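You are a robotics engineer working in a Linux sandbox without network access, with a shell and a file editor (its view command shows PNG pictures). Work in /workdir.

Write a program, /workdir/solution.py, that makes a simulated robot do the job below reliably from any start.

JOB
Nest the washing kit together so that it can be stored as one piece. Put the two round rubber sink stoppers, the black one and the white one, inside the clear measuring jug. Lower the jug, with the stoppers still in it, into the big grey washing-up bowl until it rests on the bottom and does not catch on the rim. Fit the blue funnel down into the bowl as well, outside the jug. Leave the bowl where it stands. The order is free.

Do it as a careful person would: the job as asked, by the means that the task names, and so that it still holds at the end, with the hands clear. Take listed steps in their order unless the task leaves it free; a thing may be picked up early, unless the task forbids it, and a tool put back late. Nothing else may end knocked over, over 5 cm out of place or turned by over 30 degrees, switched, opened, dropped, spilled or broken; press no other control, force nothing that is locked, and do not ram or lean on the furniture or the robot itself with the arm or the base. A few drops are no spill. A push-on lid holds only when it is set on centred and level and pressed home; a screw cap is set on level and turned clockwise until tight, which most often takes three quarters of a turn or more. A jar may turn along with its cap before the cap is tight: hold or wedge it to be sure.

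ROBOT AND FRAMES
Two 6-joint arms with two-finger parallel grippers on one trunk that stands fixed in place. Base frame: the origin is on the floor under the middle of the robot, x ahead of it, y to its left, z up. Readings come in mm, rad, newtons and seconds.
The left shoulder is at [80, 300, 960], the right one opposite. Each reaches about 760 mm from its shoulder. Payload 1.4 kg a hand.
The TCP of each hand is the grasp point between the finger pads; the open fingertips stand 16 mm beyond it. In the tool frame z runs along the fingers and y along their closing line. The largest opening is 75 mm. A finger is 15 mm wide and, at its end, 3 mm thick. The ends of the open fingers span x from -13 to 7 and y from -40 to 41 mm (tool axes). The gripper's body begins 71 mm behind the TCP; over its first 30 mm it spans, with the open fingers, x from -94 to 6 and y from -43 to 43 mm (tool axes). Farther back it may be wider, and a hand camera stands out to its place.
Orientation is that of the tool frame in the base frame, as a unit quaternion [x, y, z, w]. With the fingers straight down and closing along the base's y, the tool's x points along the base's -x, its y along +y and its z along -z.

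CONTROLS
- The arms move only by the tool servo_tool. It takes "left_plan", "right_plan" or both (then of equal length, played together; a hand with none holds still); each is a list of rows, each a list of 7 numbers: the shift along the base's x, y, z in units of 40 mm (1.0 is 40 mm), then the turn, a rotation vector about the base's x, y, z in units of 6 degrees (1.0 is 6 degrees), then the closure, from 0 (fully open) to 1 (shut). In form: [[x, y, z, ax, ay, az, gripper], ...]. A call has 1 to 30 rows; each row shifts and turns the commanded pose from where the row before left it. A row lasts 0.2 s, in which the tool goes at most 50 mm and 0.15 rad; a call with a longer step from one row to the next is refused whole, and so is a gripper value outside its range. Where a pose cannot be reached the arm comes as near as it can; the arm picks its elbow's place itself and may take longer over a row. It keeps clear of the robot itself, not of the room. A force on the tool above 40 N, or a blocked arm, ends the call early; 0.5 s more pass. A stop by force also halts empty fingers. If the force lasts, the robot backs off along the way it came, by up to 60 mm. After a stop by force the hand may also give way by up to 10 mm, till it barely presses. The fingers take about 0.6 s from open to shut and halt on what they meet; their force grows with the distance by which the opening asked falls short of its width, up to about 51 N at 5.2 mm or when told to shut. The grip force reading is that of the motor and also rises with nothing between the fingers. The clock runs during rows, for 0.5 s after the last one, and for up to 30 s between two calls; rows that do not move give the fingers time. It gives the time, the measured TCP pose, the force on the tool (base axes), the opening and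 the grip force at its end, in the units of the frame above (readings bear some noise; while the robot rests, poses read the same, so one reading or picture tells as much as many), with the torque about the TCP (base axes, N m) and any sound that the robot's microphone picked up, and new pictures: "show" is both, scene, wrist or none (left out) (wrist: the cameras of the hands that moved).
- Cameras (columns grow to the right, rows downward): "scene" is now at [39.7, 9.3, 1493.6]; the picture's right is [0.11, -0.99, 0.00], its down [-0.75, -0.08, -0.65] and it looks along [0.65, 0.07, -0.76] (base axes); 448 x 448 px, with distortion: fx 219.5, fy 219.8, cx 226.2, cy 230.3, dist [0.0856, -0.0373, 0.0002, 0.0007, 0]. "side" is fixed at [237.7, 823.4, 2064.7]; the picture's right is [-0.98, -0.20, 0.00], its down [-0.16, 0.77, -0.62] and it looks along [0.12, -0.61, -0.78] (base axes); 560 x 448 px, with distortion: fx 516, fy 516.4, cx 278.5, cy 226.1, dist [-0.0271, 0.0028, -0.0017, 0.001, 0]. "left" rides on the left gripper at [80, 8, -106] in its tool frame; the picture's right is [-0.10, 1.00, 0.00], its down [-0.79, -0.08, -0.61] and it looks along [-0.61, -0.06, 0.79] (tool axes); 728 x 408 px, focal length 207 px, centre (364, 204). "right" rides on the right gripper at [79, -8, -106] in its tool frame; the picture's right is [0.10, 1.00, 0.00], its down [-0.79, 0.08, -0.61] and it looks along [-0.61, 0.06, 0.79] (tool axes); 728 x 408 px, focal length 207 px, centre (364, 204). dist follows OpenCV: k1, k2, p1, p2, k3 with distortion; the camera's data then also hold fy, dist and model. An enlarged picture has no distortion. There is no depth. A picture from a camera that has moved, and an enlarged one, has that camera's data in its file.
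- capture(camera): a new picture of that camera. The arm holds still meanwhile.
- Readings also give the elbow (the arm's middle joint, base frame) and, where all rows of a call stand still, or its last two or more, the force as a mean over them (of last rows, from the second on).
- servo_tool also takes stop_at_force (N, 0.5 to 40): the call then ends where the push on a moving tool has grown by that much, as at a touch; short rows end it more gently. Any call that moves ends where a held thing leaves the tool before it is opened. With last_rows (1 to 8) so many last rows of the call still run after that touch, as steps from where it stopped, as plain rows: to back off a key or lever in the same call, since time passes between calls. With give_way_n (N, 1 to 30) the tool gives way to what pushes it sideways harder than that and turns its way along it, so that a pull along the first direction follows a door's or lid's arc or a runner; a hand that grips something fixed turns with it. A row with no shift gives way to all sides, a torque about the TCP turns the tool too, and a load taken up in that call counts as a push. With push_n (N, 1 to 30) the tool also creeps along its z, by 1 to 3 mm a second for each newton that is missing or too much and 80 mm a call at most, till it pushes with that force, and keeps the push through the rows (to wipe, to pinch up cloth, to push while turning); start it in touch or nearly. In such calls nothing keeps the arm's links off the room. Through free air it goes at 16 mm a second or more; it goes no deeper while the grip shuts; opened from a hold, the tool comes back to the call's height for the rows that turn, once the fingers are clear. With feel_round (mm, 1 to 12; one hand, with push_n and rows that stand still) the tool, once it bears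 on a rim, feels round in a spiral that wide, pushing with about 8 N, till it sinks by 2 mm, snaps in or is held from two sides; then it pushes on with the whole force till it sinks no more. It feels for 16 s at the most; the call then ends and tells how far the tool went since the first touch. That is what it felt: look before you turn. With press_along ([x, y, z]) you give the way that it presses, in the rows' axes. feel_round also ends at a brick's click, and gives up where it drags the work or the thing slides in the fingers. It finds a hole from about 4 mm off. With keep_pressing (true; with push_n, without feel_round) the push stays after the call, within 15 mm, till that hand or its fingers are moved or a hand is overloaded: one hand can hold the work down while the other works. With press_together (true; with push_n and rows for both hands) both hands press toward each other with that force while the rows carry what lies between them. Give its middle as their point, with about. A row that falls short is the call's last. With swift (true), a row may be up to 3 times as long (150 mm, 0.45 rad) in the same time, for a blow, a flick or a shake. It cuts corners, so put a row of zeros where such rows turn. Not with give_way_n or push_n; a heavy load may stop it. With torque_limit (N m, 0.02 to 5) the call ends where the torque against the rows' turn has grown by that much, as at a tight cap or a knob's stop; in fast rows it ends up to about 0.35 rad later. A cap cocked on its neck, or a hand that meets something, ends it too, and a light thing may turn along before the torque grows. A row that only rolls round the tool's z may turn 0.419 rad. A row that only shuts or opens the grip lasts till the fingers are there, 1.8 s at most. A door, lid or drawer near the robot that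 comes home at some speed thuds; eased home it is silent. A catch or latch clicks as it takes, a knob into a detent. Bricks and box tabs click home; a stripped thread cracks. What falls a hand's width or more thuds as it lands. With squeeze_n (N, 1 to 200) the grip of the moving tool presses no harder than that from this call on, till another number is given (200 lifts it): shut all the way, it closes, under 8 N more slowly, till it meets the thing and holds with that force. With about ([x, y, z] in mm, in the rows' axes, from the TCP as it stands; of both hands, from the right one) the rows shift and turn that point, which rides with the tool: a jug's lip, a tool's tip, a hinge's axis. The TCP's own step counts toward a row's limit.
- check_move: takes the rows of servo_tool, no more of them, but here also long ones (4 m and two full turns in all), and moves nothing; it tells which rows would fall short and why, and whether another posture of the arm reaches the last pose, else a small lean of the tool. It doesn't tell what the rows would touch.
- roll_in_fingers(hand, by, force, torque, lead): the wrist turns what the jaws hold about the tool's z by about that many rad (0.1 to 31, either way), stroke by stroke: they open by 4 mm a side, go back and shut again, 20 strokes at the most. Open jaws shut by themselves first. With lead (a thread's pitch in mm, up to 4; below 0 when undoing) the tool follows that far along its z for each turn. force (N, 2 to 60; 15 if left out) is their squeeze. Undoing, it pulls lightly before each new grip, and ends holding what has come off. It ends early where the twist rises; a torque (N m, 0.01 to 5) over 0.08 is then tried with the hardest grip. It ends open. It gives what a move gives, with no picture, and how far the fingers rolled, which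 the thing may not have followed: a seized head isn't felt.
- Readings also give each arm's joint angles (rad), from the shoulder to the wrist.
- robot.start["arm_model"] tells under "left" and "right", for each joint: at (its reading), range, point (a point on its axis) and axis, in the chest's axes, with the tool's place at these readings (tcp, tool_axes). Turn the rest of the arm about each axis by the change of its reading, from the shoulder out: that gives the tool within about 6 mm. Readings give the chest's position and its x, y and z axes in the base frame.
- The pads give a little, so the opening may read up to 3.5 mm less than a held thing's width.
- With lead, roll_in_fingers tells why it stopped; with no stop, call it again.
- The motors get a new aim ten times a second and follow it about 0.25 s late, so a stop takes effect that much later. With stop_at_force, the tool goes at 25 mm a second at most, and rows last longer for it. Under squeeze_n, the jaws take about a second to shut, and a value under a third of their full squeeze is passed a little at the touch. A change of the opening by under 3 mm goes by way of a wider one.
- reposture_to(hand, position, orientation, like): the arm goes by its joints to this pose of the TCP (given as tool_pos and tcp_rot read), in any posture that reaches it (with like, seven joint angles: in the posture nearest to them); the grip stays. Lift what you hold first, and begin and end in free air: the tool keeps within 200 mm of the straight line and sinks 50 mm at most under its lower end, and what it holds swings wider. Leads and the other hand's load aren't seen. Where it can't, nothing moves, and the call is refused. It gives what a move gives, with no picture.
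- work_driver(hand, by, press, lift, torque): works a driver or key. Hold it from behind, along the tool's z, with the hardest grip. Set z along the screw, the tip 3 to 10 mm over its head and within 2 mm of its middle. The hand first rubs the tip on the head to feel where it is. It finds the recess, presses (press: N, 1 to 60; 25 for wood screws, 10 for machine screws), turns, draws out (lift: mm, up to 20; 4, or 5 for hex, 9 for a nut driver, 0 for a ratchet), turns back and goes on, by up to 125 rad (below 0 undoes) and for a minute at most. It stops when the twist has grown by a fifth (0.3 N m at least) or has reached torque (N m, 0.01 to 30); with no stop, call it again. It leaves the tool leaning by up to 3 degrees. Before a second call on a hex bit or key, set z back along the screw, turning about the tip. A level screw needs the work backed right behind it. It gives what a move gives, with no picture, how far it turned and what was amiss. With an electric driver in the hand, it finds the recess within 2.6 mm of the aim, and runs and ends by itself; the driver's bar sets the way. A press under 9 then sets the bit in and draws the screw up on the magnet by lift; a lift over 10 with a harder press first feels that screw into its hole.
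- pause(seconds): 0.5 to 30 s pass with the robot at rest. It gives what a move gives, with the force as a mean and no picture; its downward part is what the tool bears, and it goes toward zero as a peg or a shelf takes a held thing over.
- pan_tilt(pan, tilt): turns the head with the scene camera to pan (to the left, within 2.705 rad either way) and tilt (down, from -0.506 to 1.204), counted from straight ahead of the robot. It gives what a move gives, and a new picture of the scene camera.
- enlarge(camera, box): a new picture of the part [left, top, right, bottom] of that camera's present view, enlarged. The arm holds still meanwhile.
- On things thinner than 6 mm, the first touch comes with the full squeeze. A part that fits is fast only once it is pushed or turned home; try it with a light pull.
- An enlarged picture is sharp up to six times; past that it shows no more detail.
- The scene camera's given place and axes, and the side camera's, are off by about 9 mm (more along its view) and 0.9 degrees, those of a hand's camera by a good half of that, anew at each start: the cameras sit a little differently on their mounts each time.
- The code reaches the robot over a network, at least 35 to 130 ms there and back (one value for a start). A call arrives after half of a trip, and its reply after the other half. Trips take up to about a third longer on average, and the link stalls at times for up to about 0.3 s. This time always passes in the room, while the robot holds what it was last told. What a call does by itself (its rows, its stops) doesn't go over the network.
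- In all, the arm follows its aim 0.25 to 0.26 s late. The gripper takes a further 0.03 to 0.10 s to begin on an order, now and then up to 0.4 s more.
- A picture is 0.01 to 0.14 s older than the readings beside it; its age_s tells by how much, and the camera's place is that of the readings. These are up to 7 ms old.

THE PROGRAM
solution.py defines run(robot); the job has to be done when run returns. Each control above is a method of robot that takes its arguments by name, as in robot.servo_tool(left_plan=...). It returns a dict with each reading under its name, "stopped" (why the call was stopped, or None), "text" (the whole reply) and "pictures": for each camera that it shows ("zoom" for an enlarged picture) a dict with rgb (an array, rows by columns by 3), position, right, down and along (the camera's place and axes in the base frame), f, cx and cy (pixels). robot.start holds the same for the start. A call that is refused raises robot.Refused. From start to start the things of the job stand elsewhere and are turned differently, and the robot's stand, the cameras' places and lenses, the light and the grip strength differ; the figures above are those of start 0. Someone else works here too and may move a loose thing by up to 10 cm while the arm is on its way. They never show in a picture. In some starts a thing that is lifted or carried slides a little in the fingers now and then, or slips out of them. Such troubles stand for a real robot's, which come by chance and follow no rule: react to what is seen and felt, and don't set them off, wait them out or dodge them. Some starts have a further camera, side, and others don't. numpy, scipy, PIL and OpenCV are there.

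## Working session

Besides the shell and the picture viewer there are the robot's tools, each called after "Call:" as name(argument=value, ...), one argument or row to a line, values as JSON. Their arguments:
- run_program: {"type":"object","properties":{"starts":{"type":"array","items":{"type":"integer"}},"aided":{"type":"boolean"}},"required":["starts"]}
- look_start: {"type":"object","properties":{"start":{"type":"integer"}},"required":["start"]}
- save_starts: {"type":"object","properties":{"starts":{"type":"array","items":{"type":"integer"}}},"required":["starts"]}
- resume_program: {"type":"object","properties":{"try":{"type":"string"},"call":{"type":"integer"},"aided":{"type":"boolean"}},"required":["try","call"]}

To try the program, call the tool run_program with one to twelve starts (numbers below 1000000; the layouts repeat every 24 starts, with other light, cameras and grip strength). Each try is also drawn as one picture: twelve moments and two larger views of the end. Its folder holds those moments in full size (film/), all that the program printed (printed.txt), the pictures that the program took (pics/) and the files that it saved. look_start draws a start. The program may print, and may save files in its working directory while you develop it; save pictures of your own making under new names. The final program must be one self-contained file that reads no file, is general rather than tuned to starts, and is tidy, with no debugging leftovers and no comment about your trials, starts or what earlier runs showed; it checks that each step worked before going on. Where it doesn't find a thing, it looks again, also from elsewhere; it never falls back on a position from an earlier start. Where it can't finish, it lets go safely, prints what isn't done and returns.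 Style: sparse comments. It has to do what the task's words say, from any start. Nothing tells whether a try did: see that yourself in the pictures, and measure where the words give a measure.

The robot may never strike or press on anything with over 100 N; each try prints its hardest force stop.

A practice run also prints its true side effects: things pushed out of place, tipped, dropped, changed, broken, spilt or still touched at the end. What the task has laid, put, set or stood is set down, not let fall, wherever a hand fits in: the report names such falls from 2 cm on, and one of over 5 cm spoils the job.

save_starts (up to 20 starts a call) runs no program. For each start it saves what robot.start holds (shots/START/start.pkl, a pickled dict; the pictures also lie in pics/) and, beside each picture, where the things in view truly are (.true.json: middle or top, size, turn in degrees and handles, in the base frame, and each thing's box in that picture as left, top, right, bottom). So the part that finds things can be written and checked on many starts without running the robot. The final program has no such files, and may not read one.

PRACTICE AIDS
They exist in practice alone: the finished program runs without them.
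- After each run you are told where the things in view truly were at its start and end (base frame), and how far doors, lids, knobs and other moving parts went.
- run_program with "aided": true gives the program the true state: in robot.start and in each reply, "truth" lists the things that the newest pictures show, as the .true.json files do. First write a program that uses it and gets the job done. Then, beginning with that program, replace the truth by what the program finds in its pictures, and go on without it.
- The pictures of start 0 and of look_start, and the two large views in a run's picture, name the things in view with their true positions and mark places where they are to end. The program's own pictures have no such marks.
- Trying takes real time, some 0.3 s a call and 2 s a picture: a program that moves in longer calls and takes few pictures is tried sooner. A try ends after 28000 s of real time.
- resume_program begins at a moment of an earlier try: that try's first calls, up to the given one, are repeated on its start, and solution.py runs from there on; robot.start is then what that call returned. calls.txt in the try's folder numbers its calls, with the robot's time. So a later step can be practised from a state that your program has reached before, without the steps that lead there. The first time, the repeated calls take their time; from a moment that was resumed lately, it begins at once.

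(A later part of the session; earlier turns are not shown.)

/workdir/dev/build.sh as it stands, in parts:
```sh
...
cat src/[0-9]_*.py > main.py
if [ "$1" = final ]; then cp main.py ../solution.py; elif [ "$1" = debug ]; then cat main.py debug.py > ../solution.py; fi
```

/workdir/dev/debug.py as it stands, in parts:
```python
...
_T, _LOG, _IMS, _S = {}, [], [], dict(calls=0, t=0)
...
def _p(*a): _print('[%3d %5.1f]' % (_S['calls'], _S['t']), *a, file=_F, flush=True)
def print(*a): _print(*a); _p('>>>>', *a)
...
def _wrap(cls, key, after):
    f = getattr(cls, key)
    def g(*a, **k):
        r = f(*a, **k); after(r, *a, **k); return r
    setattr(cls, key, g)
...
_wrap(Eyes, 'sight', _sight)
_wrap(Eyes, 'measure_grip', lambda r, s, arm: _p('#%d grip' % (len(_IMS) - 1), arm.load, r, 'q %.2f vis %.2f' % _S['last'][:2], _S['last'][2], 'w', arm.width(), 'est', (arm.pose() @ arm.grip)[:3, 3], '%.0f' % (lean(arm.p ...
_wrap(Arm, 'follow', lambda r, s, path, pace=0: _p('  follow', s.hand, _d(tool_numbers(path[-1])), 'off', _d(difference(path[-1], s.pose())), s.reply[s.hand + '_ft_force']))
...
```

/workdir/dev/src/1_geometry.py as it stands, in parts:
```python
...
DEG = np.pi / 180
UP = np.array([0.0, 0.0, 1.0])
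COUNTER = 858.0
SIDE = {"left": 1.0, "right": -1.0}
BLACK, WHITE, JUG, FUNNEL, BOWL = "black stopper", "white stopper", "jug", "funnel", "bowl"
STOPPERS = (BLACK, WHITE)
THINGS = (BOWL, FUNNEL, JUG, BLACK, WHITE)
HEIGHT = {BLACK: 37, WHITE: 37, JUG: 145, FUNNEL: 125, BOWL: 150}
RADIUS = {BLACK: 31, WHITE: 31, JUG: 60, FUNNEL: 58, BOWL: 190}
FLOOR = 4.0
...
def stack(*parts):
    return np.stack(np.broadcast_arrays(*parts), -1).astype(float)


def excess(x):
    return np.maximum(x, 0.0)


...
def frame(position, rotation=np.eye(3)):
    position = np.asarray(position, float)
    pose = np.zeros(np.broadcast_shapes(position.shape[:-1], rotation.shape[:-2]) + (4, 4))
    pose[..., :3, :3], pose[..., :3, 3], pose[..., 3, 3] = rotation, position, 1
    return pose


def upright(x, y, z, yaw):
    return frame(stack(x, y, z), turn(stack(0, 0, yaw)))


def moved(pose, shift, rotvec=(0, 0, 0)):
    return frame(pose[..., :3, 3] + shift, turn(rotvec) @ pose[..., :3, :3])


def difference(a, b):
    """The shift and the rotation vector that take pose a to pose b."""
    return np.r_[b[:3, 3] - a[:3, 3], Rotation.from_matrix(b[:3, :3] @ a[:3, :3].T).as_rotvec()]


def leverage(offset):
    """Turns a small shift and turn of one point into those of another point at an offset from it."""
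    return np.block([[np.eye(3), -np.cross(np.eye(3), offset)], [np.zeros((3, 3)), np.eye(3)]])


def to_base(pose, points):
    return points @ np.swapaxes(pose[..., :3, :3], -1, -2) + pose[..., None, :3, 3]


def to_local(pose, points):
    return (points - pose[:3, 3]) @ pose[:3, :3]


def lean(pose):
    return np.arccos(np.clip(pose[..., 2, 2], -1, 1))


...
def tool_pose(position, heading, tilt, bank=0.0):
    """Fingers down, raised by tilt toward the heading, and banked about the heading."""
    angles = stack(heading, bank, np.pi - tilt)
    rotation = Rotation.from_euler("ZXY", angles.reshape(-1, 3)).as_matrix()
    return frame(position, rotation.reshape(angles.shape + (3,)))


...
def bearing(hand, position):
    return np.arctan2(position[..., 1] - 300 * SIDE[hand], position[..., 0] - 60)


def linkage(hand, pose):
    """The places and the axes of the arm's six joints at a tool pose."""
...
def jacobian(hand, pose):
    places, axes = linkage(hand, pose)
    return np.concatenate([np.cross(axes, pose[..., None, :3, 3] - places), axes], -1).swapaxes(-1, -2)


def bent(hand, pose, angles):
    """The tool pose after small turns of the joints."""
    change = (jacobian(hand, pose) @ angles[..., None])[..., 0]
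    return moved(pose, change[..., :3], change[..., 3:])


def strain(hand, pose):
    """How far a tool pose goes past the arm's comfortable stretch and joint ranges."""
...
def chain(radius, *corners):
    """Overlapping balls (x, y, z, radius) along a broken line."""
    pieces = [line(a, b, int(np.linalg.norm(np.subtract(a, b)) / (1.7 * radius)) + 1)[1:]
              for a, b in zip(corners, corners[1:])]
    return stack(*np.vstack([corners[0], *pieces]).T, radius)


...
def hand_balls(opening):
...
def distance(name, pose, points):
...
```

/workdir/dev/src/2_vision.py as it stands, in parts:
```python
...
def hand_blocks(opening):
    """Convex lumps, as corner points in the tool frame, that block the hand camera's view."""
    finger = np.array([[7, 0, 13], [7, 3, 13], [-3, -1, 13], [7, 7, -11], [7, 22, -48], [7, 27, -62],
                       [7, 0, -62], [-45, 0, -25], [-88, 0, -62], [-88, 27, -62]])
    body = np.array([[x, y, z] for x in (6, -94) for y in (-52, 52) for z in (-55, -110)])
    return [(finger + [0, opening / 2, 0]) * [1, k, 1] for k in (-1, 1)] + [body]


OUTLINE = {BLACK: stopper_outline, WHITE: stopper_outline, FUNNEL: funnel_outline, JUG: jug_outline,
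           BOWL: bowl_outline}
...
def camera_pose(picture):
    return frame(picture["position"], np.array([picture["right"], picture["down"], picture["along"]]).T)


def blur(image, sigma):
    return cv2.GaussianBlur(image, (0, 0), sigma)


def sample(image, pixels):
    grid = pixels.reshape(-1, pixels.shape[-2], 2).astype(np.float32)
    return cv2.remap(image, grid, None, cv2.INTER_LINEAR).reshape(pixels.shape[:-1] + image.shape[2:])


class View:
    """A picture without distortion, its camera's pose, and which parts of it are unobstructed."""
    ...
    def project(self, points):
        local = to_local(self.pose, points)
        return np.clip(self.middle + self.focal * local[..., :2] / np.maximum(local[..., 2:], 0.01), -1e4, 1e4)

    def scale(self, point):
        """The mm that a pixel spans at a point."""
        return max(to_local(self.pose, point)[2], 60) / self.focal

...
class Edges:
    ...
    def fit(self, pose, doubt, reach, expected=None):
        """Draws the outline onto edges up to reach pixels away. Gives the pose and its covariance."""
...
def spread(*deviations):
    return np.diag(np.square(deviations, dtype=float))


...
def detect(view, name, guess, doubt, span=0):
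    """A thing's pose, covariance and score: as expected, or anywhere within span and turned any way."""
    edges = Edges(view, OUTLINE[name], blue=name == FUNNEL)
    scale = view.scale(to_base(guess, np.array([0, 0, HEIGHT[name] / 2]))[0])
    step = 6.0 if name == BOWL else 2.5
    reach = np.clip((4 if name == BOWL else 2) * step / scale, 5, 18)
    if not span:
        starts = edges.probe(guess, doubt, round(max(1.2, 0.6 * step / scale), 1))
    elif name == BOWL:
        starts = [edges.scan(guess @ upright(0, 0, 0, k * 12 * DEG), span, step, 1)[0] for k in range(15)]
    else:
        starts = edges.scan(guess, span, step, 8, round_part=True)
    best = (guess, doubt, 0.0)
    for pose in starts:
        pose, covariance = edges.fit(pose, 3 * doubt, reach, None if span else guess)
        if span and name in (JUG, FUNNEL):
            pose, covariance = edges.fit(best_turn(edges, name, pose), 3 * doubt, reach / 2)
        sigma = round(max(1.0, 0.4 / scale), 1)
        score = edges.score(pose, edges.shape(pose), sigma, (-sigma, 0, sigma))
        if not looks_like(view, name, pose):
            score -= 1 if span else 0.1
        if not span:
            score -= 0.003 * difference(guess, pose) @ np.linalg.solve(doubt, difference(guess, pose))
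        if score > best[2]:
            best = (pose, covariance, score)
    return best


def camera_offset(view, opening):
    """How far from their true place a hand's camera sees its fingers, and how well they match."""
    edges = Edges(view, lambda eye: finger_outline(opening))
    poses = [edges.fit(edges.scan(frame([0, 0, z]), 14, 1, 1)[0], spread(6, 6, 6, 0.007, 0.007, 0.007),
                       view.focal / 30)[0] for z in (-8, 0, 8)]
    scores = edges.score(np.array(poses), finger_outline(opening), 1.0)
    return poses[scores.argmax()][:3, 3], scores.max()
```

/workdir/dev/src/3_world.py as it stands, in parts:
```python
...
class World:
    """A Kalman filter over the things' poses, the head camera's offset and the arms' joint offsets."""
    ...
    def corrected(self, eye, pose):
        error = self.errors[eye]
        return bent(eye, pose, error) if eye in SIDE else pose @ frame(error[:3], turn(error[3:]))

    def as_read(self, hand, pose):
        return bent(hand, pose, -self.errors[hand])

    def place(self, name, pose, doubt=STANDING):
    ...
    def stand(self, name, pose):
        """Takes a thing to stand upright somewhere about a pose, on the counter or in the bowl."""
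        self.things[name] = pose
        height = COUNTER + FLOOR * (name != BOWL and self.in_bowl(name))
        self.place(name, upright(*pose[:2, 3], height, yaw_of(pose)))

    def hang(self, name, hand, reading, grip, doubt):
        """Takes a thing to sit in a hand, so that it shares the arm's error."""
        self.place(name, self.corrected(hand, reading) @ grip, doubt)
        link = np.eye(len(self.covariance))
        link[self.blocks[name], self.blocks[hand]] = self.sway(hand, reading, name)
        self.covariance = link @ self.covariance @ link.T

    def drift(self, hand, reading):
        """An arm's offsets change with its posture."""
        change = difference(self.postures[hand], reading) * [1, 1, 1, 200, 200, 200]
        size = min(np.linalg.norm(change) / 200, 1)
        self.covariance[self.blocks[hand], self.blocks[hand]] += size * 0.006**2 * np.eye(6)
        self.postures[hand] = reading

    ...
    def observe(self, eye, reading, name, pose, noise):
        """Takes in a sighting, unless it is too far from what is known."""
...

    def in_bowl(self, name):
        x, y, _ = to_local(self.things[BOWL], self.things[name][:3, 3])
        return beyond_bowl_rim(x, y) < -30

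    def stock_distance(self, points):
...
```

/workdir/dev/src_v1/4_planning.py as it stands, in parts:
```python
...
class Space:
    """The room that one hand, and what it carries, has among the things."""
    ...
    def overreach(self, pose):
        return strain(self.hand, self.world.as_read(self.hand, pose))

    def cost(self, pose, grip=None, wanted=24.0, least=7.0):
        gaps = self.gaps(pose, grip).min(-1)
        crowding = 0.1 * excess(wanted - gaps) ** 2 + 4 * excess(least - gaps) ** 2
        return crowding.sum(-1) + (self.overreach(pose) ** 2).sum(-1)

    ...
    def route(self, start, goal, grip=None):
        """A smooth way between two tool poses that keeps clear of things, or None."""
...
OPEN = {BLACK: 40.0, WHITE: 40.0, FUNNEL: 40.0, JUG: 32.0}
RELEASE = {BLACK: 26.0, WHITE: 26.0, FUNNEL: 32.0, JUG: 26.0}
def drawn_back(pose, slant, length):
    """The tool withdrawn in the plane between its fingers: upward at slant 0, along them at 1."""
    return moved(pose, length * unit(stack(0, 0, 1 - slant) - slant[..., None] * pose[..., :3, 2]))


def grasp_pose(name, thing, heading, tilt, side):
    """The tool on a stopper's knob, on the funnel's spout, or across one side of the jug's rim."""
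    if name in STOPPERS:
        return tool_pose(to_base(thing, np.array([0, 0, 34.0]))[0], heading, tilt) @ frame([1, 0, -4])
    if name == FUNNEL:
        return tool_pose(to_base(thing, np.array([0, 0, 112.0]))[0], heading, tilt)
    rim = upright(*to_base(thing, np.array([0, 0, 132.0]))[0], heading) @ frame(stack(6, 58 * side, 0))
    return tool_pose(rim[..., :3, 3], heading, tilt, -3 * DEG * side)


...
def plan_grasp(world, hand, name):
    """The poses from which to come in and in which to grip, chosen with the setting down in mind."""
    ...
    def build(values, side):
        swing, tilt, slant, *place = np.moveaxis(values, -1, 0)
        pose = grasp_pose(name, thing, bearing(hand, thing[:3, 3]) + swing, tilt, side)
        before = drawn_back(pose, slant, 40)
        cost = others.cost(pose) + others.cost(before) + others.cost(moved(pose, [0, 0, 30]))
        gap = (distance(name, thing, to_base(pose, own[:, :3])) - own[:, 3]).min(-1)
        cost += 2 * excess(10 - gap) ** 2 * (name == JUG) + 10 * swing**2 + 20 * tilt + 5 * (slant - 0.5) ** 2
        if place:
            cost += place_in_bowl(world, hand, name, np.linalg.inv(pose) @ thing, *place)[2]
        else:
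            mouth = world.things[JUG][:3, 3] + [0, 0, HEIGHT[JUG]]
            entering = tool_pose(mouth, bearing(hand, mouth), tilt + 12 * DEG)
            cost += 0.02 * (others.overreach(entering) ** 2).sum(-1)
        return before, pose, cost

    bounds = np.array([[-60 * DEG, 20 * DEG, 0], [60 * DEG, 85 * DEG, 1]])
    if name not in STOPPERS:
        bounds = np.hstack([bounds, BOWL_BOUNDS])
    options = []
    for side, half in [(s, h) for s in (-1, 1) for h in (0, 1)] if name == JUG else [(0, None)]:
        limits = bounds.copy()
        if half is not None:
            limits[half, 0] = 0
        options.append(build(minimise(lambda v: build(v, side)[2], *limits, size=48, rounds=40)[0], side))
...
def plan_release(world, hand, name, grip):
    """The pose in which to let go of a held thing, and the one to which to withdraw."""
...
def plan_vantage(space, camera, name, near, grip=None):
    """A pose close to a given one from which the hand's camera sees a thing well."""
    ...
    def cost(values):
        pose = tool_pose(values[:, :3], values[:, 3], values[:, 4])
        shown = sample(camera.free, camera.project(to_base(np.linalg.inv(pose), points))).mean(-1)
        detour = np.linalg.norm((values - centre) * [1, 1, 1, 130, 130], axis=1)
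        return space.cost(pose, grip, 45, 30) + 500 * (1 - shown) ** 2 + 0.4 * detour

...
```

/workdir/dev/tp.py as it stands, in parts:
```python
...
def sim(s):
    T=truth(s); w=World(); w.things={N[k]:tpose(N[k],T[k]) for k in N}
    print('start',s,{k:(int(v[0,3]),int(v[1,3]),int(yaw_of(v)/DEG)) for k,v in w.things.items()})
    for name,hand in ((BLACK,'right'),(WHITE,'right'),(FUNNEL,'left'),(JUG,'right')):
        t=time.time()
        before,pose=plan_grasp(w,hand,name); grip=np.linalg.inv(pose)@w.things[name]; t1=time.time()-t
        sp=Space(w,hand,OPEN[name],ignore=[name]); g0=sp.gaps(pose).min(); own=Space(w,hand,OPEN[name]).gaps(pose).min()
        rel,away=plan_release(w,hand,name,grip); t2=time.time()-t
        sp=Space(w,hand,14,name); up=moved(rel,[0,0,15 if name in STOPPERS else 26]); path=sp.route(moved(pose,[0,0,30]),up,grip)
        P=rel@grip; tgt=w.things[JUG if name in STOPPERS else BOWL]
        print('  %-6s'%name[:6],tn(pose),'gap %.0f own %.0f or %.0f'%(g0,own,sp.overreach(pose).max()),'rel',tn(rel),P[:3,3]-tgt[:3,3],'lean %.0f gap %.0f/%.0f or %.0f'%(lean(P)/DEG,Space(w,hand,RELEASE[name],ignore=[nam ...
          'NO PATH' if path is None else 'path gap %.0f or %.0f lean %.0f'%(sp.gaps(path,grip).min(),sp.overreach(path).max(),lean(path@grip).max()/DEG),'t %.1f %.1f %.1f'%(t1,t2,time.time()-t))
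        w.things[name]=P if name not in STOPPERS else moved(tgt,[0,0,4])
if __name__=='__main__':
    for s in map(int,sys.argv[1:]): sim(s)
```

```bash
cd /workdir/dev; rm src/5_job.py; cat > src/5_arm.py <<'E'


# Moving

class Setback(Exception):
    """A step did not work; the job takes stock and tries again."""


class Arm:
    # By how much the soft joints trail their command: with friction, at rest, and under the jug.
    FRICTION = np.array([3, 10, 6, 6, 4, 4]) / 1000
    DROOP = np.array([0, 3, 0, 2, 0, 0]) / 1000
    SAG = np.array([0, 8, 8, 22, 0, 0]) / 1000

    def __init__(self, robot, world, hand):
        self.robot, self.world, self.hand = robot, world, hand
        self.reply = robot.start
        self.aim = self.reading()
        self.opening = self.width()
        self.picture = robot.start["pictures"][hand]
        self.mount = np.linalg.inv(self.reading()) @ camera_pose(self.picture)
        self.load, self.grip = None, None
        self.rest = tool_pose([230, 480 * SIDE[hand], 1050], 46 * DEG * SIDE[hand], 35 * DEG)

    def reading(self):
        rotation = Rotation.from_quat(self.reply[self.hand + "_tcp_rot"]).as_matrix()
        return frame(self.reply[self.hand + "_tool_pos"], rotation)

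    def pose(self):
        return self.world.corrected(self.hand, self.reading())

    def miss(self, goal):
        return np.linalg.norm(goal[:3, 3] - self.pose()[:3, 3])

    def width(self):
        return self.reply[self.hand + "_gripper_width"]

    def space(self):
        return Space(self.world, self.hand, max(self.opening, self.width()), self.load)

    def droop(self):
        return self.DROOP + self.SAG * {None: 0, JUG: 1}.get(self.load, 0.2)

    def turns(self, start, end):
        return np.linalg.solve(jacobian(self.hand, start), difference(start, end))

    def send(self, aims):
        closure = float(np.clip(1 - self.opening / 75, 0, 1))
        rows = []
        for a, b in zip([self.aim, *aims], aims):
            step = difference(a, b) / np.repeat([40, 6 * DEG], 3)
            count = int(np.linalg.norm(step.reshape(2, 3), axis=1).max() / 1.2) + 1
            rows += [(step / count).tolist() + [closure]] * count
        for first in range(0, len(rows), 30):
            try:
                self.reply = self.robot.servo_tool(**{self.hand + "_plan": rows[first:first + 30]})
                trouble = self.reply["stopped"] or "out of reach" in self.reply["text"] and "out of reach"
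            except self.robot.Refused as refusal:
                trouble = repr(refusal)
            if trouble:
                self.aim = self.reading()
                raise Setback(f"the {self.hand} arm stopped: {trouble}")
        self.aim = aims[-1]

    def track(self, targets, insist=False):
        """Commands poses with the lead that the joints need to get there."""
        reading = self.reading()
        lead = self.turns(reading, self.aim) + self.droop()
        kept = np.clip(lead, -2.5 * self.FRICTION, 2.5 * self.FRICTION) * insist
        aims = []
        for a, b in zip([reading, *targets], targets):
            lead = np.clip(lead + 8 * self.turns(a, b), np.minimum(kept, -self.FRICTION), np.maximum(kept, self.FRICTION))
            aims.append(bent(self.hand, b, lead - self.droop()))
        self.send(aims + aims[-1:] * 2)

    def follow(self, path, pace=24.0):
        """Goes through poses at a pace in mm a row, easing in and out."""
        path = [self.reading(), *self.world.as_read(self.hand, np.array(path))]
        steps = np.array([difference(a, b) for a, b in zip(path, path[1:])])
        sizes = np.linalg.norm(steps.reshape(-1, 2, 3), axis=2) / [pace, pace / 280]
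        marks = np.r_[0, np.cumsum(sizes.max(1) + 1e-6)]
        times = np.linspace(0, 1, int(marks[-1]) + 3)[1:]
        places = np.interp(marks[-1] * times**2 * (3 - 2 * times), marks, np.arange(len(path)))
        legs = np.minimum(places.astype(int), len(steps) - 1)
        self.track([moved(path[i], *((place - i) * steps[i]).reshape(2, 3)) for i, place in zip(legs, places)])

    def travel(self, goal, pace=24.0):
        path = self.space().route(self.pose(), goal, self.grip)
        if path is None:
            raise Setback(f"there is no clear way for the {self.hand} hand")
        self.follow(path, pace)
        if self.miss(goal) > 25:
            raise Setback(f"something holds up the {self.hand} hand")

    def settle(self, goal, tolerance=1.8, tries=3):
        for _ in range(tries):
            if self.miss(goal) > tolerance:
                self.track([self.world.as_read(self.hand, goal)], insist=True)

    def fingers(self, opening):
        self.opening = opening
        self.send([self.aim] * 2)

    def let_go(self, opening):
        """Takes the tension out of the arm first, so that the hand stays put as it opens."""
        self.load, self.grip = None, None
        self.send([bent(self.hand, self.reading(), -self.DROOP)] * 2)
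        self.fingers(opening)

    def camera(self, picture=None, tool=np.eye(4), past_load=True):
        """A view from the hand's camera with the hand, and what it holds, blanked out."""
        view = View(picture or self.picture, tool @ self.mount)
        for block in hand_blocks(self.width()):
            view.block(to_base(tool, block))
        if past_load and self.load not in (None, JUG):
            shape = OUTLINE[self.load](to_local(self.grip, self.mount[:3, 3]))
            view.block(to_base(tool @ self.grip, shape[:, 0]))
        return view

    def blank_out(self, view):
        balls = hand_balls(self.width())
        balls[:, :3] = to_base(self.pose(), balls[:, :3])
        for ball in np.vstack([balls, chain(45, *linkage(self.hand, self.pose())[0][1:5])]):
            radius = (ball[3] + 8) / view.scale(ball[:3])
            cv2.circle(view.free, view.project(ball[:3]).astype(int).tolist(), int(radius), 0, -1)

    def calibrate(self):
        picture = self.robot.enlarge(camera=self.hand, box=[190, 130, 540, 326])["pictures"]["zoom"]
        fits = [camera_offset(View(p, self.mount), self.width()) for p in (picture, self.picture)]
        offset, score = max(fits, key=lambda fit: fit[1])
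        if score > 0.4:
            self.mount = moved(self.mount, -offset)
E
cat > src/6_eyes.py <<'E'


# Looking

MATCH = {BLACK: 0.55, WHITE: 0.6, FUNNEL: 0.6, JUG: 0.5, BOWL: 0.5}
SLACK = spread(4, 4, 2, 0.012, 0.012, 0.04)
GAZES = ((0.0, 0.85), (-0.45, 0.95), (0.45, 0.75))


class Eyes:
    def __init__(self, robot, world, arms):
        self.robot, self.world, self.arms = robot, world, arms
        self.scene, self.gaze = None, None

    def turn_head(self, gaze):
        if gaze != self.gaze:
            self.scene, self.gaze = self.robot.pan_tilt(pan=gaze[0], tilt=gaze[1])["pictures"]["scene"], gaze

    def enlarge(self, eye, whole, centre, radius):
        """A picture of the part of a camera's whole view that holds a ball."""
        height, width = whole.free.shape
        corners = whole.project(centre + radius * np.vstack([np.eye(3), -np.eye(3)]) @ whole.pose[:3, :3].T)
        low = np.clip(corners.min(0), 0, [width - 60, height - 60])
        high = np.clip(corners.max(0), low + 60, [width, height])
        return self.robot.enlarge(camera=eye, box=[int(v) for v in (*low, *high)])["pictures"]["zoom"]

    def view(self, eye, name, centre, radius):
        """A view in which to look for a thing, and the pose reading of what bears the camera."""
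        if eye == "scene":
            whole = View(self.scene, self.world.corrected(eye, camera_pose(self.scene)))
            picture = self.enlarge(eye, whole, centre, radius)
            reading = camera_pose(picture)
            view = View(picture, self.world.corrected(eye, reading))
            for arm in self.arms.values():
                arm.blank_out(view)
        else:
            arm = self.arms[eye]
            reading = arm.reading()
            self.world.drift(eye, reading)
            picture = self.enlarge(eye, arm.camera(tool=arm.pose()), centre, radius)
            view = arm.camera(picture, arm.pose(), past_load=name != arm.load)
        view.bowl = None if name == BOWL else self.world.things[BOWL]
        return view, reading

    def sight(self, eye, name, span=0):
        """Measures a thing where it is expected, or finds it within span of there."""
        world = self.world
        guess = world.things[name]
        size = np.hypot(RADIUS[name], HEIGHT[name] / 2)
        view, reading = self.view(eye, name, middle(name, guess), 1.15 * size + 30 + span)
        doubt = np.linalg.inv(np.linalg.inv(world.doubt(eye, reading, name) + SLACK)
                              + np.linalg.inv(spread(20, 20, 30, 0.2, 0.2, 0.15)))
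        pose, covariance, score = detect(view, name, guess, doubt, span)
        if score < MATCH[name]:
            return False
        ray = (pose[:3, 3] - view.pose[:3, 3]) * (0.015 if name in STOPPERS else 0.006)
        slant = 0.03 if name in STOPPERS else 0.012
        noise = covariance + spread(1.2, 1.2, 1.2, slant, slant, 0.03 if name in (JUG, BOWL) else 9)
        noise[:3, :3] += np.outer(ray, ray)
        if not span and world.observe(eye, reading, name, pose, noise):
            return True
        if any(arm.load == name for arm in self.arms.values()):
            return False
        world.stand(name, pose)
        return world.observe(eye, reading, name, pose, noise)

    def search(self, name):
        """Searches the whole counter with the head's camera."""
        found = []
        for y in (50,) if name == BOWL else (-360, 30, 420):
            view, _ = self.view("scene", name, np.array([600, y, COUNTER + 50]), 380 if name == BOWL else 300)
            found.append(detect(view, name, upright(600, y, COUNTER, 0), spread(15, 15, 6, 0.01, 0.01, 0.1), 240))
        for pose, _, score in sorted(found, key=lambda match: -match[2]):
            if score > MATCH[name] - 0.1:
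                self.world.stand(name, pose)
                if self.sight("scene", name, 0 if name == BOWL else 20):
                    return True
        return False

    def locate(self, name):
        self.turn_head(GAZES[0])
        if name in self.world.things and self.sight("scene", name):
            return True
        for gaze in GAZES:
            self.turn_head(gaze)
            if self.search(name):
                return True
        self.world.things.pop(name, None)
        return False

    def measure_grip(self, arm):
        """Measures how a held thing sits in the fingers, from the hand and from the head."""
        world, name = self.world, arm.load
        lever = leverage(arm.pose()[:3, :3] @ arm.grip[:3, 3])
        world.drift(arm.hand, arm.reading())
        world.hang(name, arm.hand, arm.reading(), arm.grip, lever @ spread(3, 3, 9, 0.05, 0.05, 0.1) @ lever.T)
        seen = [self.sight(eye, name) for eye in ([arm.hand] if name in STOPPERS else ["scene", arm.hand])]
        arm.grip = np.linalg.inv(arm.pose()) @ world.things[name]
        return any(seen)

    def jug_shades(self):
        """The brightness over the jug's lower part, as logarithms against its surroundings."""
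        self.turn_head(GAZES[0])
        centre, steps = self.world.things[JUG][:3, 3] + 30 * UP, np.arange(-44, 45, 2)
        view, _ = self.view("scene", JUG, centre, 130)
        grid, red = stack(steps, steps[:, None], 0), blur(view.rgb[..., 0], 4) + 1
        shades = sample(red, view.project(centre + grid @ view.pose[:3, :3].T))
        return np.log(shades[np.linalg.norm(grid, axis=-1) < 45] / np.median(red) + 1e-3)
E
cat > src/7_job.py <<'E'


# The job

HELD_WIDTH = {BLACK: (6, 22), WHITE: (6, 22), FUNNEL: (7, 22), JUG: (0.8, 14)}


class Job:
    def __init__(self, robot):
        self.world = World()
        self.arms = {hand: Arm(robot, self.world, hand) for hand in SIDE}
        self.eyes = Eyes(robot, self.world, self.arms)

    def remaining(self):
        world = self.world
        return ([name for name in STOPPERS if name not in world.in_jug]
                + [name for name in (FUNNEL, JUG) if not world.in_bowl(name)])

    def clear_view(self):
        for arm in self.arms.values():
            start = arm.reading()
            back = moved(start, [-excess(start[0, 3] - 260), 0, 0])
            arm.follow([back, moved(back, UP * excess(1000 - start[2, 3])), arm.rest])
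            arm.calibrate()

    def survey(self):
        for name in THINGS:
            if name not in self.world.in_jug and not self.eyes.locate(name):
                raise Setback(f"the {name} is nowhere to be seen")

    def inspect(self, arm, name, near):
        arm.travel(plan_vantage(arm.space(), arm.camera(), name, near, arm.grip))
        if not any(self.eyes.sight(eye, name, span) for eye, span in ((arm.hand, 0), ("scene", 0), (arm.hand, 120))):
            raise Setback(f"the {name} is no longer where it was")

    def pick(self, arm, name):
        world = self.world
        arm.opening = OPEN[name]
        top = world.things[name][:3, 3] + (HEIGHT[name] + 50) * UP
        self.inspect(arm, name, tool_pose(top, bearing(arm.hand, top), 45 * DEG))
        before, grasp = plan_grasp(world, arm.hand, name)
        planned = world.things[name][:3, 3]
        arm.travel(before)
        for _ in range(4):
            seen = self.eyes.sight(arm.hand, name) or self.eyes.sight("scene", name)
            shift = world.things[name][:3, 3] - planned
            if not seen or np.linalg.norm(shift) > 15:
                raise Setback(f"the {name} is no longer where it was")
            goal = moved(grasp, shift)
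            if arm.miss(goal) < 3:
                break
            if arm.miss(goal) > 10:
                arm.follow([goal], 12)
            arm.settle(goal)
        arm.fingers(0)
        low, high = HELD_WIDTH[name]
        if not low < arm.width() < high:
            raise Setback(f"the fingers missed the {name}")
        arm.load, arm.grip = name, np.linalg.inv(arm.pose()) @ world.things[name]
        arm.follow([moved(arm.pose(), 30 * UP)], 10)
        self.check_hold(arm)

    def check_hold(self, arm):
        name = arm.load
        if not self.eyes.measure_grip(arm) and arm.width() < HELD_WIDTH[name][0]:
            arm.load, arm.grip = None, None
            raise Setback(f"the {name} has left the fingers")

    def bring(self, arm, target):
        """Carries the load to where its target is in view. Gives the poses to let go in and to withdraw to."""
        release, _ = plan_release(self.world, arm.hand, arm.load, arm.grip)
        rise = COUNTER + HEIGHT[target] + 30 - (release @ arm.grip)[2, 3]
        self.inspect(arm, target, moved(release, rise * UP))
        self.check_hold(arm)
        return plan_release(self.world, arm.hand, arm.load, arm.grip)

    def put_in_jug(self, arm, name):
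        release, away = self.bring(arm, JUG)
        arm.travel(release, 14)
        arm.settle(release, 3, 2)
        self.check_hold(arm)
        seen = self.eyes.sight(arm.hand, JUG) or self.eyes.sight("scene", JUG)
        x, y, z = to_local(self.world.things[JUG], (arm.pose() @ arm.grip)[:3, 3])
        if not seen or np.hypot(x, y) > 40 or z > HEIGHT[JUG] - 10:
            raise Setback(f"the {name} is not down in the jug")
        arm.let_go(RELEASE[name])
        del self.world.things[name]
        arm.follow([away], 12)

    def put_in_bowl(self, arm, name):
        release, away = self.bring(arm, BOWL)
        arm.travel(moved(release, 26 * UP), 16)
        self.check_hold(arm)
        self.set_down(arm, COUNTER + FLOOR)
        arm.follow([moved(arm.pose(), away[:3, 3] - release[:3, 3])], 10)

    def set_down(self, arm, level):
        name = arm.load
        arm.follow([moved(arm.pose(), (level - 8 - (arm.pose() @ arm.grip)[2, 3]) * UP)], 8)
        where = arm.pose() @ arm.grip
        if where[2, 3] > level + 20:
            raise Setback(f"the {name} does not go all the way down")
        arm.let_go(RELEASE[name])
        self.world.stand(name, where)

    def nest(self, name):
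        arm = self.arms["left" if name == FUNNEL else "right"]
        put = self.put_in_jug if name in STOPPERS else self.put_in_bowl
        for attempt in range(3):
            try:
                self.check_hold(arm) if attempt else self.pick(arm, name)
                put(arm, name)
            except Setback as setback:
                print(f"Setback: {setback}.")
            if not arm.load:
                break
        if not arm.opening:
            arm.let_go(OPEN[name])
        arm.travel(arm.rest)

    def work(self):
        self.clear_view()
        self.survey()
        for _ in range(10):
            if not self.remaining():
                break
            name = self.remaining()[0]
            shades = self.eyes.jug_shades() if name in STOPPERS else None
            self.nest(name)
            if name in STOPPERS and self.eyes.locate(JUG):
                change = (self.eyes.jug_shades() - shades) * (1 if name == WHITE else -1)
                print(np.percentile(change, 94))
                if np.percentile(change, 94) > 0.14:
                    self.world.in_jug.add(name)
                    self.world.things.pop(name, None)
            self.survey()
        print("remaining", self.remaining())


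def run(robot):
    Job(robot).work()
E
python - <<'E'
p='src/1_geometry.py'; s=open(p).read()
s=s.replace('''def lean(pose):''','''def middle(name, pose):
    return pose[:3, 3] + pose[:3, 2] * HEIGHT[name] / 2


def lean(pose):''')
open(p,'w').write(s)
p='src/2_vision.py'; s=open(p).read()
s=s.replace("view.scale(to_base(guess, np.array([0, 0, HEIGHT[name] / 2]))[0])","view.scale(middle(name, guess))")
open(p,'w').write(s)
p='src/3_world.py'; s=open(p).read()
s=s.replace('''        return bent(hand, pose, -self.errors[hand])
''','''        """The reading at which the tool truly has a pose."""
        guess = bent(hand, pose, -self.errors[hand])
        return guess @ np.linalg.solve(self.corrected(hand, guess), pose)
''')
s=s.replace('''    def in_bowl(self, name):
''','''    def in_bowl(self, name):
        if name not in self.things or BOWL not in self.things:
            return False
''')
open(p,'w').write(s)
p='src/4_planning.py'; s=open(p).read()
s=s.replace("strain(self.hand, self.world.as_read(self.hand, pose))","strain(self.hand, bent(self.hand, pose, -self.world.errors[self.hand]))")
s=s.replace('''def grasp_pose(name, thing, heading, tilt, side):''','''def grasp_pose(name, thing, heading, tilt, depth, side):''')
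s=s.replace("np.array([0, 0, 34.0]))[0], heading, tilt) @ frame([1, 0, -4])","np.array([0, 0, 34.0]))[0], heading, tilt) @ frame([2, 0, -2])")
s=s.replace("to_base(thing, np.array([0, 0, 112.0]))[0], heading, tilt)","thing[:3, 3] + stack(0, 0, HEIGHT[name] - depth), heading, tilt)")
s=s.replace("rim = upright(*to_base(thing, np.array([0, 0, 132.0]))[0], heading) @ frame(stack(6, 58 * side, 0))","rim = upright(*thing[:3, 3], heading) @ frame(stack(4, 57.5 * side, HEIGHT[name] - depth))")
s=s.replace("swing, tilt, slant, *place = np.moveaxis(values, -1, 0)","swing, tilt, slant, depth, *place = np.moveaxis(values, -1, 0)")
s=s.replace("+ swing, tilt, side)\n        before = drawn_back(pose, slant, 40)","+ swing, tilt, depth, side)\n        before = drawn_back(pose, slant, 40 if name in STOPPERS else 55)")
s=s.replace('''        gap = (distance(name, thing, to_base(pose, own[:, :3])) - own[:, 3]).min(-1)
        cost += 2 * excess(10 - gap) ** 2 * (name == JUG) + 10 * swing**2 + 20 * tilt + 5 * (slant - 0.5) ** 2
''','''        cost += 10 * swing**2 + 20 * tilt + 5 * (slant - 0.5) ** 2 - 2 * depth
        if name == JUG:
            gaps = [(distance(JUG, thing, to_base(p, own[:, :3])) - own[:, 3]).min(-1) for p in (pose, before)]
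            toward_spout = -to_local(thing, pose[..., :3, 3])[..., 0]
            cost += 2 * excess(9 - gaps[0]) ** 2 + excess(15 - gaps[1]) ** 2 + 0.3 * excess(toward_spout - 40) ** 2
''')
s=s.replace("[[-60 * DEG, 20 * DEG, 0], [60 * DEG, 85 * DEG, 1]]","[[-60 * DEG, 20 * DEG, 0, 12], [60 * DEG, 85 * DEG, 1, 25]]")
s=s.replace('''        return space.cost(pose, grip, 45, 30) + 500 * (1 - shown) ** 2 + 0.4 * detour''','''        tipping = excess(lean(pose @ grip) / DEG - 10) if space.load else 0
        return space.cost(pose, grip, 45, 30) + 500 * (1 - shown) ** 2 + 0.4 * detour + tipping**2''')
open(p,'w').write(s)
p='debug.py'; s=open(p).read()
s=s.replace("_wrap(Eyes, 'measure_grip', lambda r, s, arm: _p('#%d grip' % (len(_IMS) - 1), arm.load, r, 'q %.2f vis %.2f' % _S['last'][:2], _S['last'][2], 'w'","_wrap(Eyes, 'measure_grip', lambda r, s, arm: _p('  GRIP', arm.load, r, 'tcp', np.linalg.inv(arm.grip)[:3, 3], 'w'")
open(p,'w').write(s)
p='tp.py'; s=open(p).read()
s=s.replace("w.things[name]=P if name not in STOPPERS else moved(tgt,[0,0,4])","w.things[name]=P\n        if name in STOPPERS: del w.things[name]; w.in_jug.add(name)")
open(p,'w').write(s)
E
./build.sh debug; export OMP_NUM_THREADS=1; (python tp.py 0 1 2 3 4 5 6 7 8 9 > a.txt & python tp.py 10 11 12 13 14 15 16 17 18 19 > b.txt; wait); cat a.txt b.txt | grep -v "black  \|white  \|start" | sort -s -k1,1 | cut -c1-200; grep -c "NO PATH" a.txt b.txt
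```

```text
  funnel [465. 374. 958.  11.  39.] gap 85 own 7 or 0 rel [598. 118. 962. -15.  39.] [48. 68.  4.] lean 0 gap 24/17 or 0 path gap 17 or 0 lean 9 t 0.6 0.8 1.2
  funnel [657. 381. 958.  10.  58.] gap 45 own 7 or 0 rel [702. 171. 962. -10.  58.] [52. 71.  4.] lean 0 gap 20/13 or 0 path gap 13 or 0 lean 8 t 0.6 1.0 1.2
  funnel [556. 338. 958. -32.  60.] gap 64 own 7 or 0 rel [699. 107. 962. -17.  60.] [49. 57.  4.] lean 0 gap 20/15 or 0 path gap 15 or 0 lean 7 t 0.7 1.0 1.2
  funnel [596. 325. 958.  25.  74.] gap 30 own 6 or 0 rel [701.  70. 962. -10.  74.] [51. 70.  4.] lean 0 gap 20/14 or 0 path gap 14 or 0 lean 1 t 0.5 0.8 1.1
  funnel [631. 398. 958.   7.  65.] gap 52 own 6 or 0 rel [726. 124. 962. -10.  65.] [70. 45.  4.] lean 0 gap 36/17 or 0 path gap 17 or 0 lean 6 t 0.6 1.0 1.7
  funnel [627. 401. 958.  -7.  74.] gap 29 own 6 or 0 rel [751. 121. 962.  -9.  74.] [51. 71.  4.] lean 0 gap 21/14 or 0 path gap 14 or 0 lean 4 t 0.5 0.7 1.3
  funnel [491. 442. 958.  12.  39.] gap 85 own 7 or 0 rel [598. 118. 962. -16.  39.] [48. 68.  4.] lean 0 gap 24/17 or 0 path gap 17 or 0 lean 10 t 0.5 0.7 0.9
  funnel [606. 449. 958.  -3.  67.] gap 48 own 6 or 0 rel [680. 121. 962. -35.  67.] [30. 21.  4.] lean 0 gap 17/16 or 0 path gap 16 or 0 lean 1 t 0.4 0.6 1.0
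  funnel [701. 292. 958.  -1.  75.] gap 27 own 6 or 0 rel [745.  66. 962. -14.  75.] [45. 66.  4.] lean 0 gap 15/19 or 0 path gap 19 or 1 lean 7 t 0.7 1.0 1.4
  funnel [649. 455. 958.  21.  73.] gap 32 own 6 or 0 rel [751. 120. 962. -10.  73.] [51. 70.  4.] lean 0 gap 20/14 or 0 path gap 14 or 0 lean 6 t 0.4 0.7 1.2
  funnel [625. 382. 958.   9.  66.] gap 49 own 6 or 0 rel [703. 122. 962.  -9.  66.] [53. 72.  4.] lean 0 gap 20/12 or 0 path gap 12 or 0 lean 4 t 0.7 1.0 1.4
  funnel [652. 387. 959.   9.  64.] gap 56 own 6 or 0 rel [702. 122. 963.  -9.  64.] [52. 72.  4.] lean 0 gap 20/13 or 0 path gap 13 or 0 lean 5 t 0.7 1.0 1.8
  funnel [448. 458. 958.  18.  35.] gap 80 own 7 or 0 rel [598. 218. 962. -11.  35.] [48. 68.  4.] lean 0 gap 32/17 or 0 path gap 17 or 0 lean 8 t 0.6 1.0 1.5
  funnel [553. 367. 958.   5.  40.] gap 71 own 7 or 0 rel [596. 106. 962. -21.  40.] [46. 56.  4.] lean 0 gap 25/19 or 0 path gap 19 or 0 lean 10 t 0.6 0.9 1.4
  funnel [532. 306. 958.  58.  65.] gap 51 own 6 or 0 rel [702.  72. 962.  -9.  65.] [52. 72.  4.] lean 0 gap 19/13 or 0 path gap 13 or 0 lean 6 t 0.6 1.0 1.7
  funnel [577. 403. 958.  10.  66.] gap 49 own 6 or 0 rel [702.  72. 962. -10.  66.] [52. 72.  4.] lean 0 gap 19/13 or 0 path gap 13 or 0 lean 5 t 0.7 1.1 1.8
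  funnel [653. 458. 958.  37.  57.] gap 74 own 7 or 0 rel [701. 171. 962. -10.  57.] [51. 71.  4.] lean 0 gap 19/14 or 0 path gap 14 or 0 lean 9 t 0.4 0.6 1.1
  funnel [576. 342. 958.  -9.  59.] gap 66 own 7 or 0 rel [703. 122. 962.  -9.  59.] [53. 72.  4.] lean 0 gap 20/13 or 0 path gap 13 or 0 lean 8 t 0.5 0.7 0.9
  funnel [637. 398. 958.  22.  58.] gap 70 own 7 or 0 rel [697. 123. 962. -14.  58.] [65. 38.  4.] lean 0 gap 28/19 or 0 path gap 19 or 0 lean 8 t 0.5 0.7 1.2
  funnel [557. 315. 958.   0.  61.] gap 62 own 6 or 0 rel [693.  74. 962. -13.  61.] [69. 47.  4.] lean 0 gap 26/17 or 0 path gap 17 or 0 lean 7 t 0.5 0.7 1.1
  jug    [ 509. -209.  978.   49.   43.] gap 53 own 6 or 0 rel [481.  72. 982.  24.  43.] [-49. -32.   4.] lean 0 gap 21/23 or 0 path gap 22 or 0 lean 8 t 2.5 2.8 3.6
  jug    [ 637. -289.  983.  -37.   55.] gap 101 own 6 or 0 rel [593.  -5. 987.  -5.  55.] [-56. -47.   4.] lean 0 gap 13/16 or 0 path gap 16 or 0 lean 11 t 2.6 3.0 3.3
  jug    [ 629. -304.  978.  -26.   51.] gap 100 own 6 or 0 rel [588. -42. 982. -11.  51.] [-55. -35.   4.] lean 0 gap 16/18 or 0 path gap 18 or 0 lean 10 t 2.7 3.1 3.9
  jug    [ 629. -353.  978.  -26.   45.] gap 98 own 6 or 0 rel [589. -91. 982. -12.  45.] [-54. -34.   4.] lean 0 gap 19/19 or 0 path gap 19 or 0 lean 11 t 2.2 2.5 3.0
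  jug    [ 638. -352.  980.  -31.   53.] gap 103 own 6 or 0 rel [575.  -0. 984.  -8.  53.] [-77. -22.   4.] lean 0 gap 13/16 or 0 path gap 16 or 0 lean 10 t 2.9 3.2 3.9
  jug    [ 712. -330.  990.  -25.   62.] gap 83 own 7 or 0 rel [638. -55. 994. -15.  62.] [-51. -49.   4.] lean 0 gap 11/21 or 0 path gap 21 or 0 lean 10 t 2.8 3.2 4.0
  jug    [ 531. -246.  978.   -2.   37.] gap 71 own 6 or 0 rel [477.  33. 982.  28.  37.] [-50. -70.   4.] lean 0 gap 22/22 or 0 path gap 21 or 0 lean 12 t 1.8 2.1 2.5
  jug    [ 667. -275.  987.  -34.   56.] gap 81 own 7 or 0 rel [591.  -1. 991.  -4.  56.] [-59. -43.   4.] lean 0 gap 15/13 or 0 path gap 13 or 0 lean 11 t 1.8 2.0 2.7
  jug    [ 679. -354.  981.  -25.   54.] gap 102 own 6 or 0 rel [638. -92. 985. -11.  54.] [-55. -35.   4.] lean 0 gap 14/17 or 0 path gap 17 or 0 lean 11 t 2.8 3.1 4.0
  jug    [ 679. -304.  985.  -26.   60.] gap 90 own 7 or 0 rel [640. -44. 989.  -9.  60.] [-55. -37.   4.] lean 0 gap 10/17 or 0 path gap 17 or 0 lean 10 t 1.9 2.1 2.4
  jug    [ 650. -337.  981.   30.   53.] gap 90 own 6 or 0 rel [583.  36. 985.  22.  53.] [-49. -69.   4.] lean 0 gap 15/23 or 0 path gap 21 or 0 lean 11 t 2.9 3.3 4.2
  jug    [ 635. -329.  979.  -33.   51.] gap 100 own 6 or 0 rel [588. -42. 983. -12.  51.] [-54. -35.   4.] lean 0 gap 16/18 or 0 path gap 18 or 0 lean 10 t 2.8 3.2 4.1
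  jug    [517. -73. 982.  38.  52.] gap 20 own 6 or 0 rel [481. 134. 986.  25.  52.] [-49. -69.   4.] lean 0 gap 15/23 or 0 path gap 20 or 0 lean 10 t 2.7 3.0 3.3
  jug    [ 591. -314.  978.  -42.   43.] gap 46 own 6 or 0 rel [481.  34. 982.  23.  43.] [-50. -70.   4.] lean 0 gap 22/22 or 0 path gap 21 or 0 lean 10 t 2.6 2.9 3.4
  jug    [ 636. -300.  980.   34.   47.] gap 92 own 6 or 0 rel [581. -16. 984.  23.  47.] [-50. -70.   4.] lean 0 gap 18/21 or 0 path gap 21 or 0 lean 12 t 2.9 3.2 4.1
  jug    [ 629. -342.  978.   31.   46.] gap 98 own 6 or 0 rel [581. -16. 982.  23.  46.] [-50. -70.   4.] lean 0 gap 18/22 or 0 path gap 22 or 0 lean 12 t 2.5 2.7 3.4
  jug    [ 671. -253.  981.  -24.   56.] gap 76 own 6 or 0 rel [591.   2. 985.  -6.  56.] [-57. -40.   4.] lean 0 gap 12/15 or 0 path gap 15 or 0 lean 11 t 1.7 2.0 2.4
  jug    [ 627. -336.  979.  -38.   52.] gap 102 own 6 or 0 rel [588. -42. 983. -11.  52.] [-54. -34.   4.] lean 0 gap 16/18 or 0 path gap 18 or 0 lean 10 t 2.0 2.2 2.9
  jug    [ 629. -304.  978.  -25.   50.] gap 91 own 6 or 0 rel [553.   9. 982.  -9.  50.] [-75. -18.   4.] lean 0 gap 16/17 or 0 path gap 17 or 0 lean 10 t 2.1 2.3 3.0
  jug    [ 628. -353.  978.  -26.   42.] gap 78 own 6 or 0 rel [548. -44. 982.  -7.  42.] [-72. -14.   4.] lean 0 gap 20/20 or 0 path gap 20 or 0 lean 12 t 1.9 2.2 2.7
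a.txt:0
b.txt:0
```

Call:
run_program(
  starts=[19,5,9],
  aided=true,
)

```text
start 19: the program ran to its end; ended at 197 s after 133 calls; force stops 0; side effects: none; picture: runs/010_start19/film.png
truly, at the start (base frame, mm): black sink stopper middle [534.0, -284.0, 876.0], turned 32.0 degrees; measuring jug middle [650.0, -315.0, 930.0], turned -90.0 degrees; white sink stopper middle [520.0, -435.0, 876.0], turned 159.0 degrees; washing up bowl middle [624.0, 27.0, 933.0], turned -1.0 degrees; funnel middle [552.0, 306.0, 920.0], turned -119.0 degrees; order card middle [810.0, 220.0, 858.0], turned -97.0 degrees; left cupboard door middle [529.0, 267.0, 475.0], turned to 0.0 degrees (shut 0.0, open 95.0)
truly, at the end (base frame, mm): black sink stopper middle [569.0, 15.0, 885.0], turned 68.0 degrees; measuring jug middle [567.0, -2.0, 934.0], turned -69.0 degrees; white sink stopper middle [580.0, 35.0, 915.0], turned -176.0 degrees; washing up bowl middle [624.0, 27.0, 933.0], turned -1.0 degrees; funnel middle [670.0, 58.0, 924.0], turned -121.0 degrees
truly, parts that move: left cupboard door turns from 0 (shut) to 95 (open) degrees: 0 at the start, 0 to 0 on the way, 0 at the end; top drawer slides from 0 (shut) to 440 (open) mm: 0 at the start, 0 to 0 on the way, 0 at the end; right cupboard door turns from 0 (shut) to 95 (open) degrees: 0 at the start, 0 to 0 on the way, 0 at the end; second drawer slides from 0 (shut) to 440 (open) mm: 0 at the start, 0 to 0 on the way, 0 at the end
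0.42877194
0.38227344
remaining []
cpu 45

start 5: the program ran to its end; ended at 202 s after 135 calls; force stops 0; side effects: none; picture: runs/010_start5/film.png
truly, at the start (base frame, mm): black sink stopper middle [579.0, -215.0, 876.0], turned 6.0 degrees; measuring jug middle [727.0, -262.0, 930.0], turned 112.0 degrees; white sink stopper middle [560.0, -314.0, 876.0], turned -27.0 degrees; washing up bowl middle [700.0, 50.0, 933.0], turned -90.0 degrees; funnel middle [620.0, 408.0, 920.0], turned 137.0 degrees; left cupboard door middle [579.0, 317.0, 475.0], turned to 0.0 degrees (shut 0.0, open 95.0)
truly, at the end (base frame, mm): black sink stopper middle [651.0, -10.0, 884.0], turned 8.0 degrees; measuring jug middle [642.0, 2.0, 934.0], turned 125.0 degrees; white sink stopper middle [678.0, -1.0, 904.0], turned -30.0 degrees; washing up bowl middle [700.0, 50.0, 933.0], turned -90.0 degrees; funnel middle [752.0, 126.0, 924.0], turned 137.0 degrees
truly, parts that move: left cupboard door turns from 0 (shut) to 95 (open) degrees: 0 at the start, 0 to 0 on the way, 0 at the end; top drawer slides from 0 (shut) to 440 (open) mm: 0 at the start, 0 to 0 on the way, 0 at the end; right cupboard door turns from 0 (shut) to 95 (open) degrees: 0 at the start, 0 to 0 on the way, 0 at the end
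0.39265493
0.45653382
remaining []
cpu 46

start 9: the program ran to its end; ended at 199 s after 133 calls; force stops 0; side effects: none; picture: runs/010_start9/film.png
truly, at the start (base frame, mm): black sink stopper middle [561.0, -217.0, 876.0], turned 160.0 degrees; measuring jug middle [700.0, -265.0, 930.0], turned -90.0 degrees; white sink stopper middle [630.0, -409.0, 876.0], turned -76.0 degrees; washing up bowl middle [700.0, 50.0, 933.0], turned -90.0 degrees; funnel middle [639.0, 457.0, 920.0], turned 170.0 degrees; left cupboard door middle [579.0, 317.0, 475.0], turned to 0.0 degrees (shut 0.0, open 95.0)
truly, at the end (base frame, mm): black sink stopper middle [652.0, 1.0, 884.0], turned 150.0 degrees; measuring jug middle [646.0, -15.0, 934.0], turned -54.0 degrees; white sink stopper middle [619.0, 21.0, 900.0], turned -101.0 degrees; washing up bowl middle [700.0, 50.0, 933.0], turned -90.0 degrees; funnel middle [745.0, 128.0, 924.0], turned 164.0 degrees
truly, parts that move: left cupboard door turns from 0 (shut) to 95 (open) degrees: 0 at the start, 0 to 0 on the way, 0 at the end; right cupboard door turns from 0 (shut) to 95 (open) degrees: 0 at the start, 0 to 0 on the way, 0 at the end; top drawer slides from 0 (shut) to 440 (open) mm: 0 at the start, 0 to 0 on the way, 0 at the end; second drawer slides from 0 (shut) to 440 (open) mm: 0 at the start, 0 to 0 on the way, 0 at the end
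0.45304883
0.63223594
remaining []
cpu 46
```

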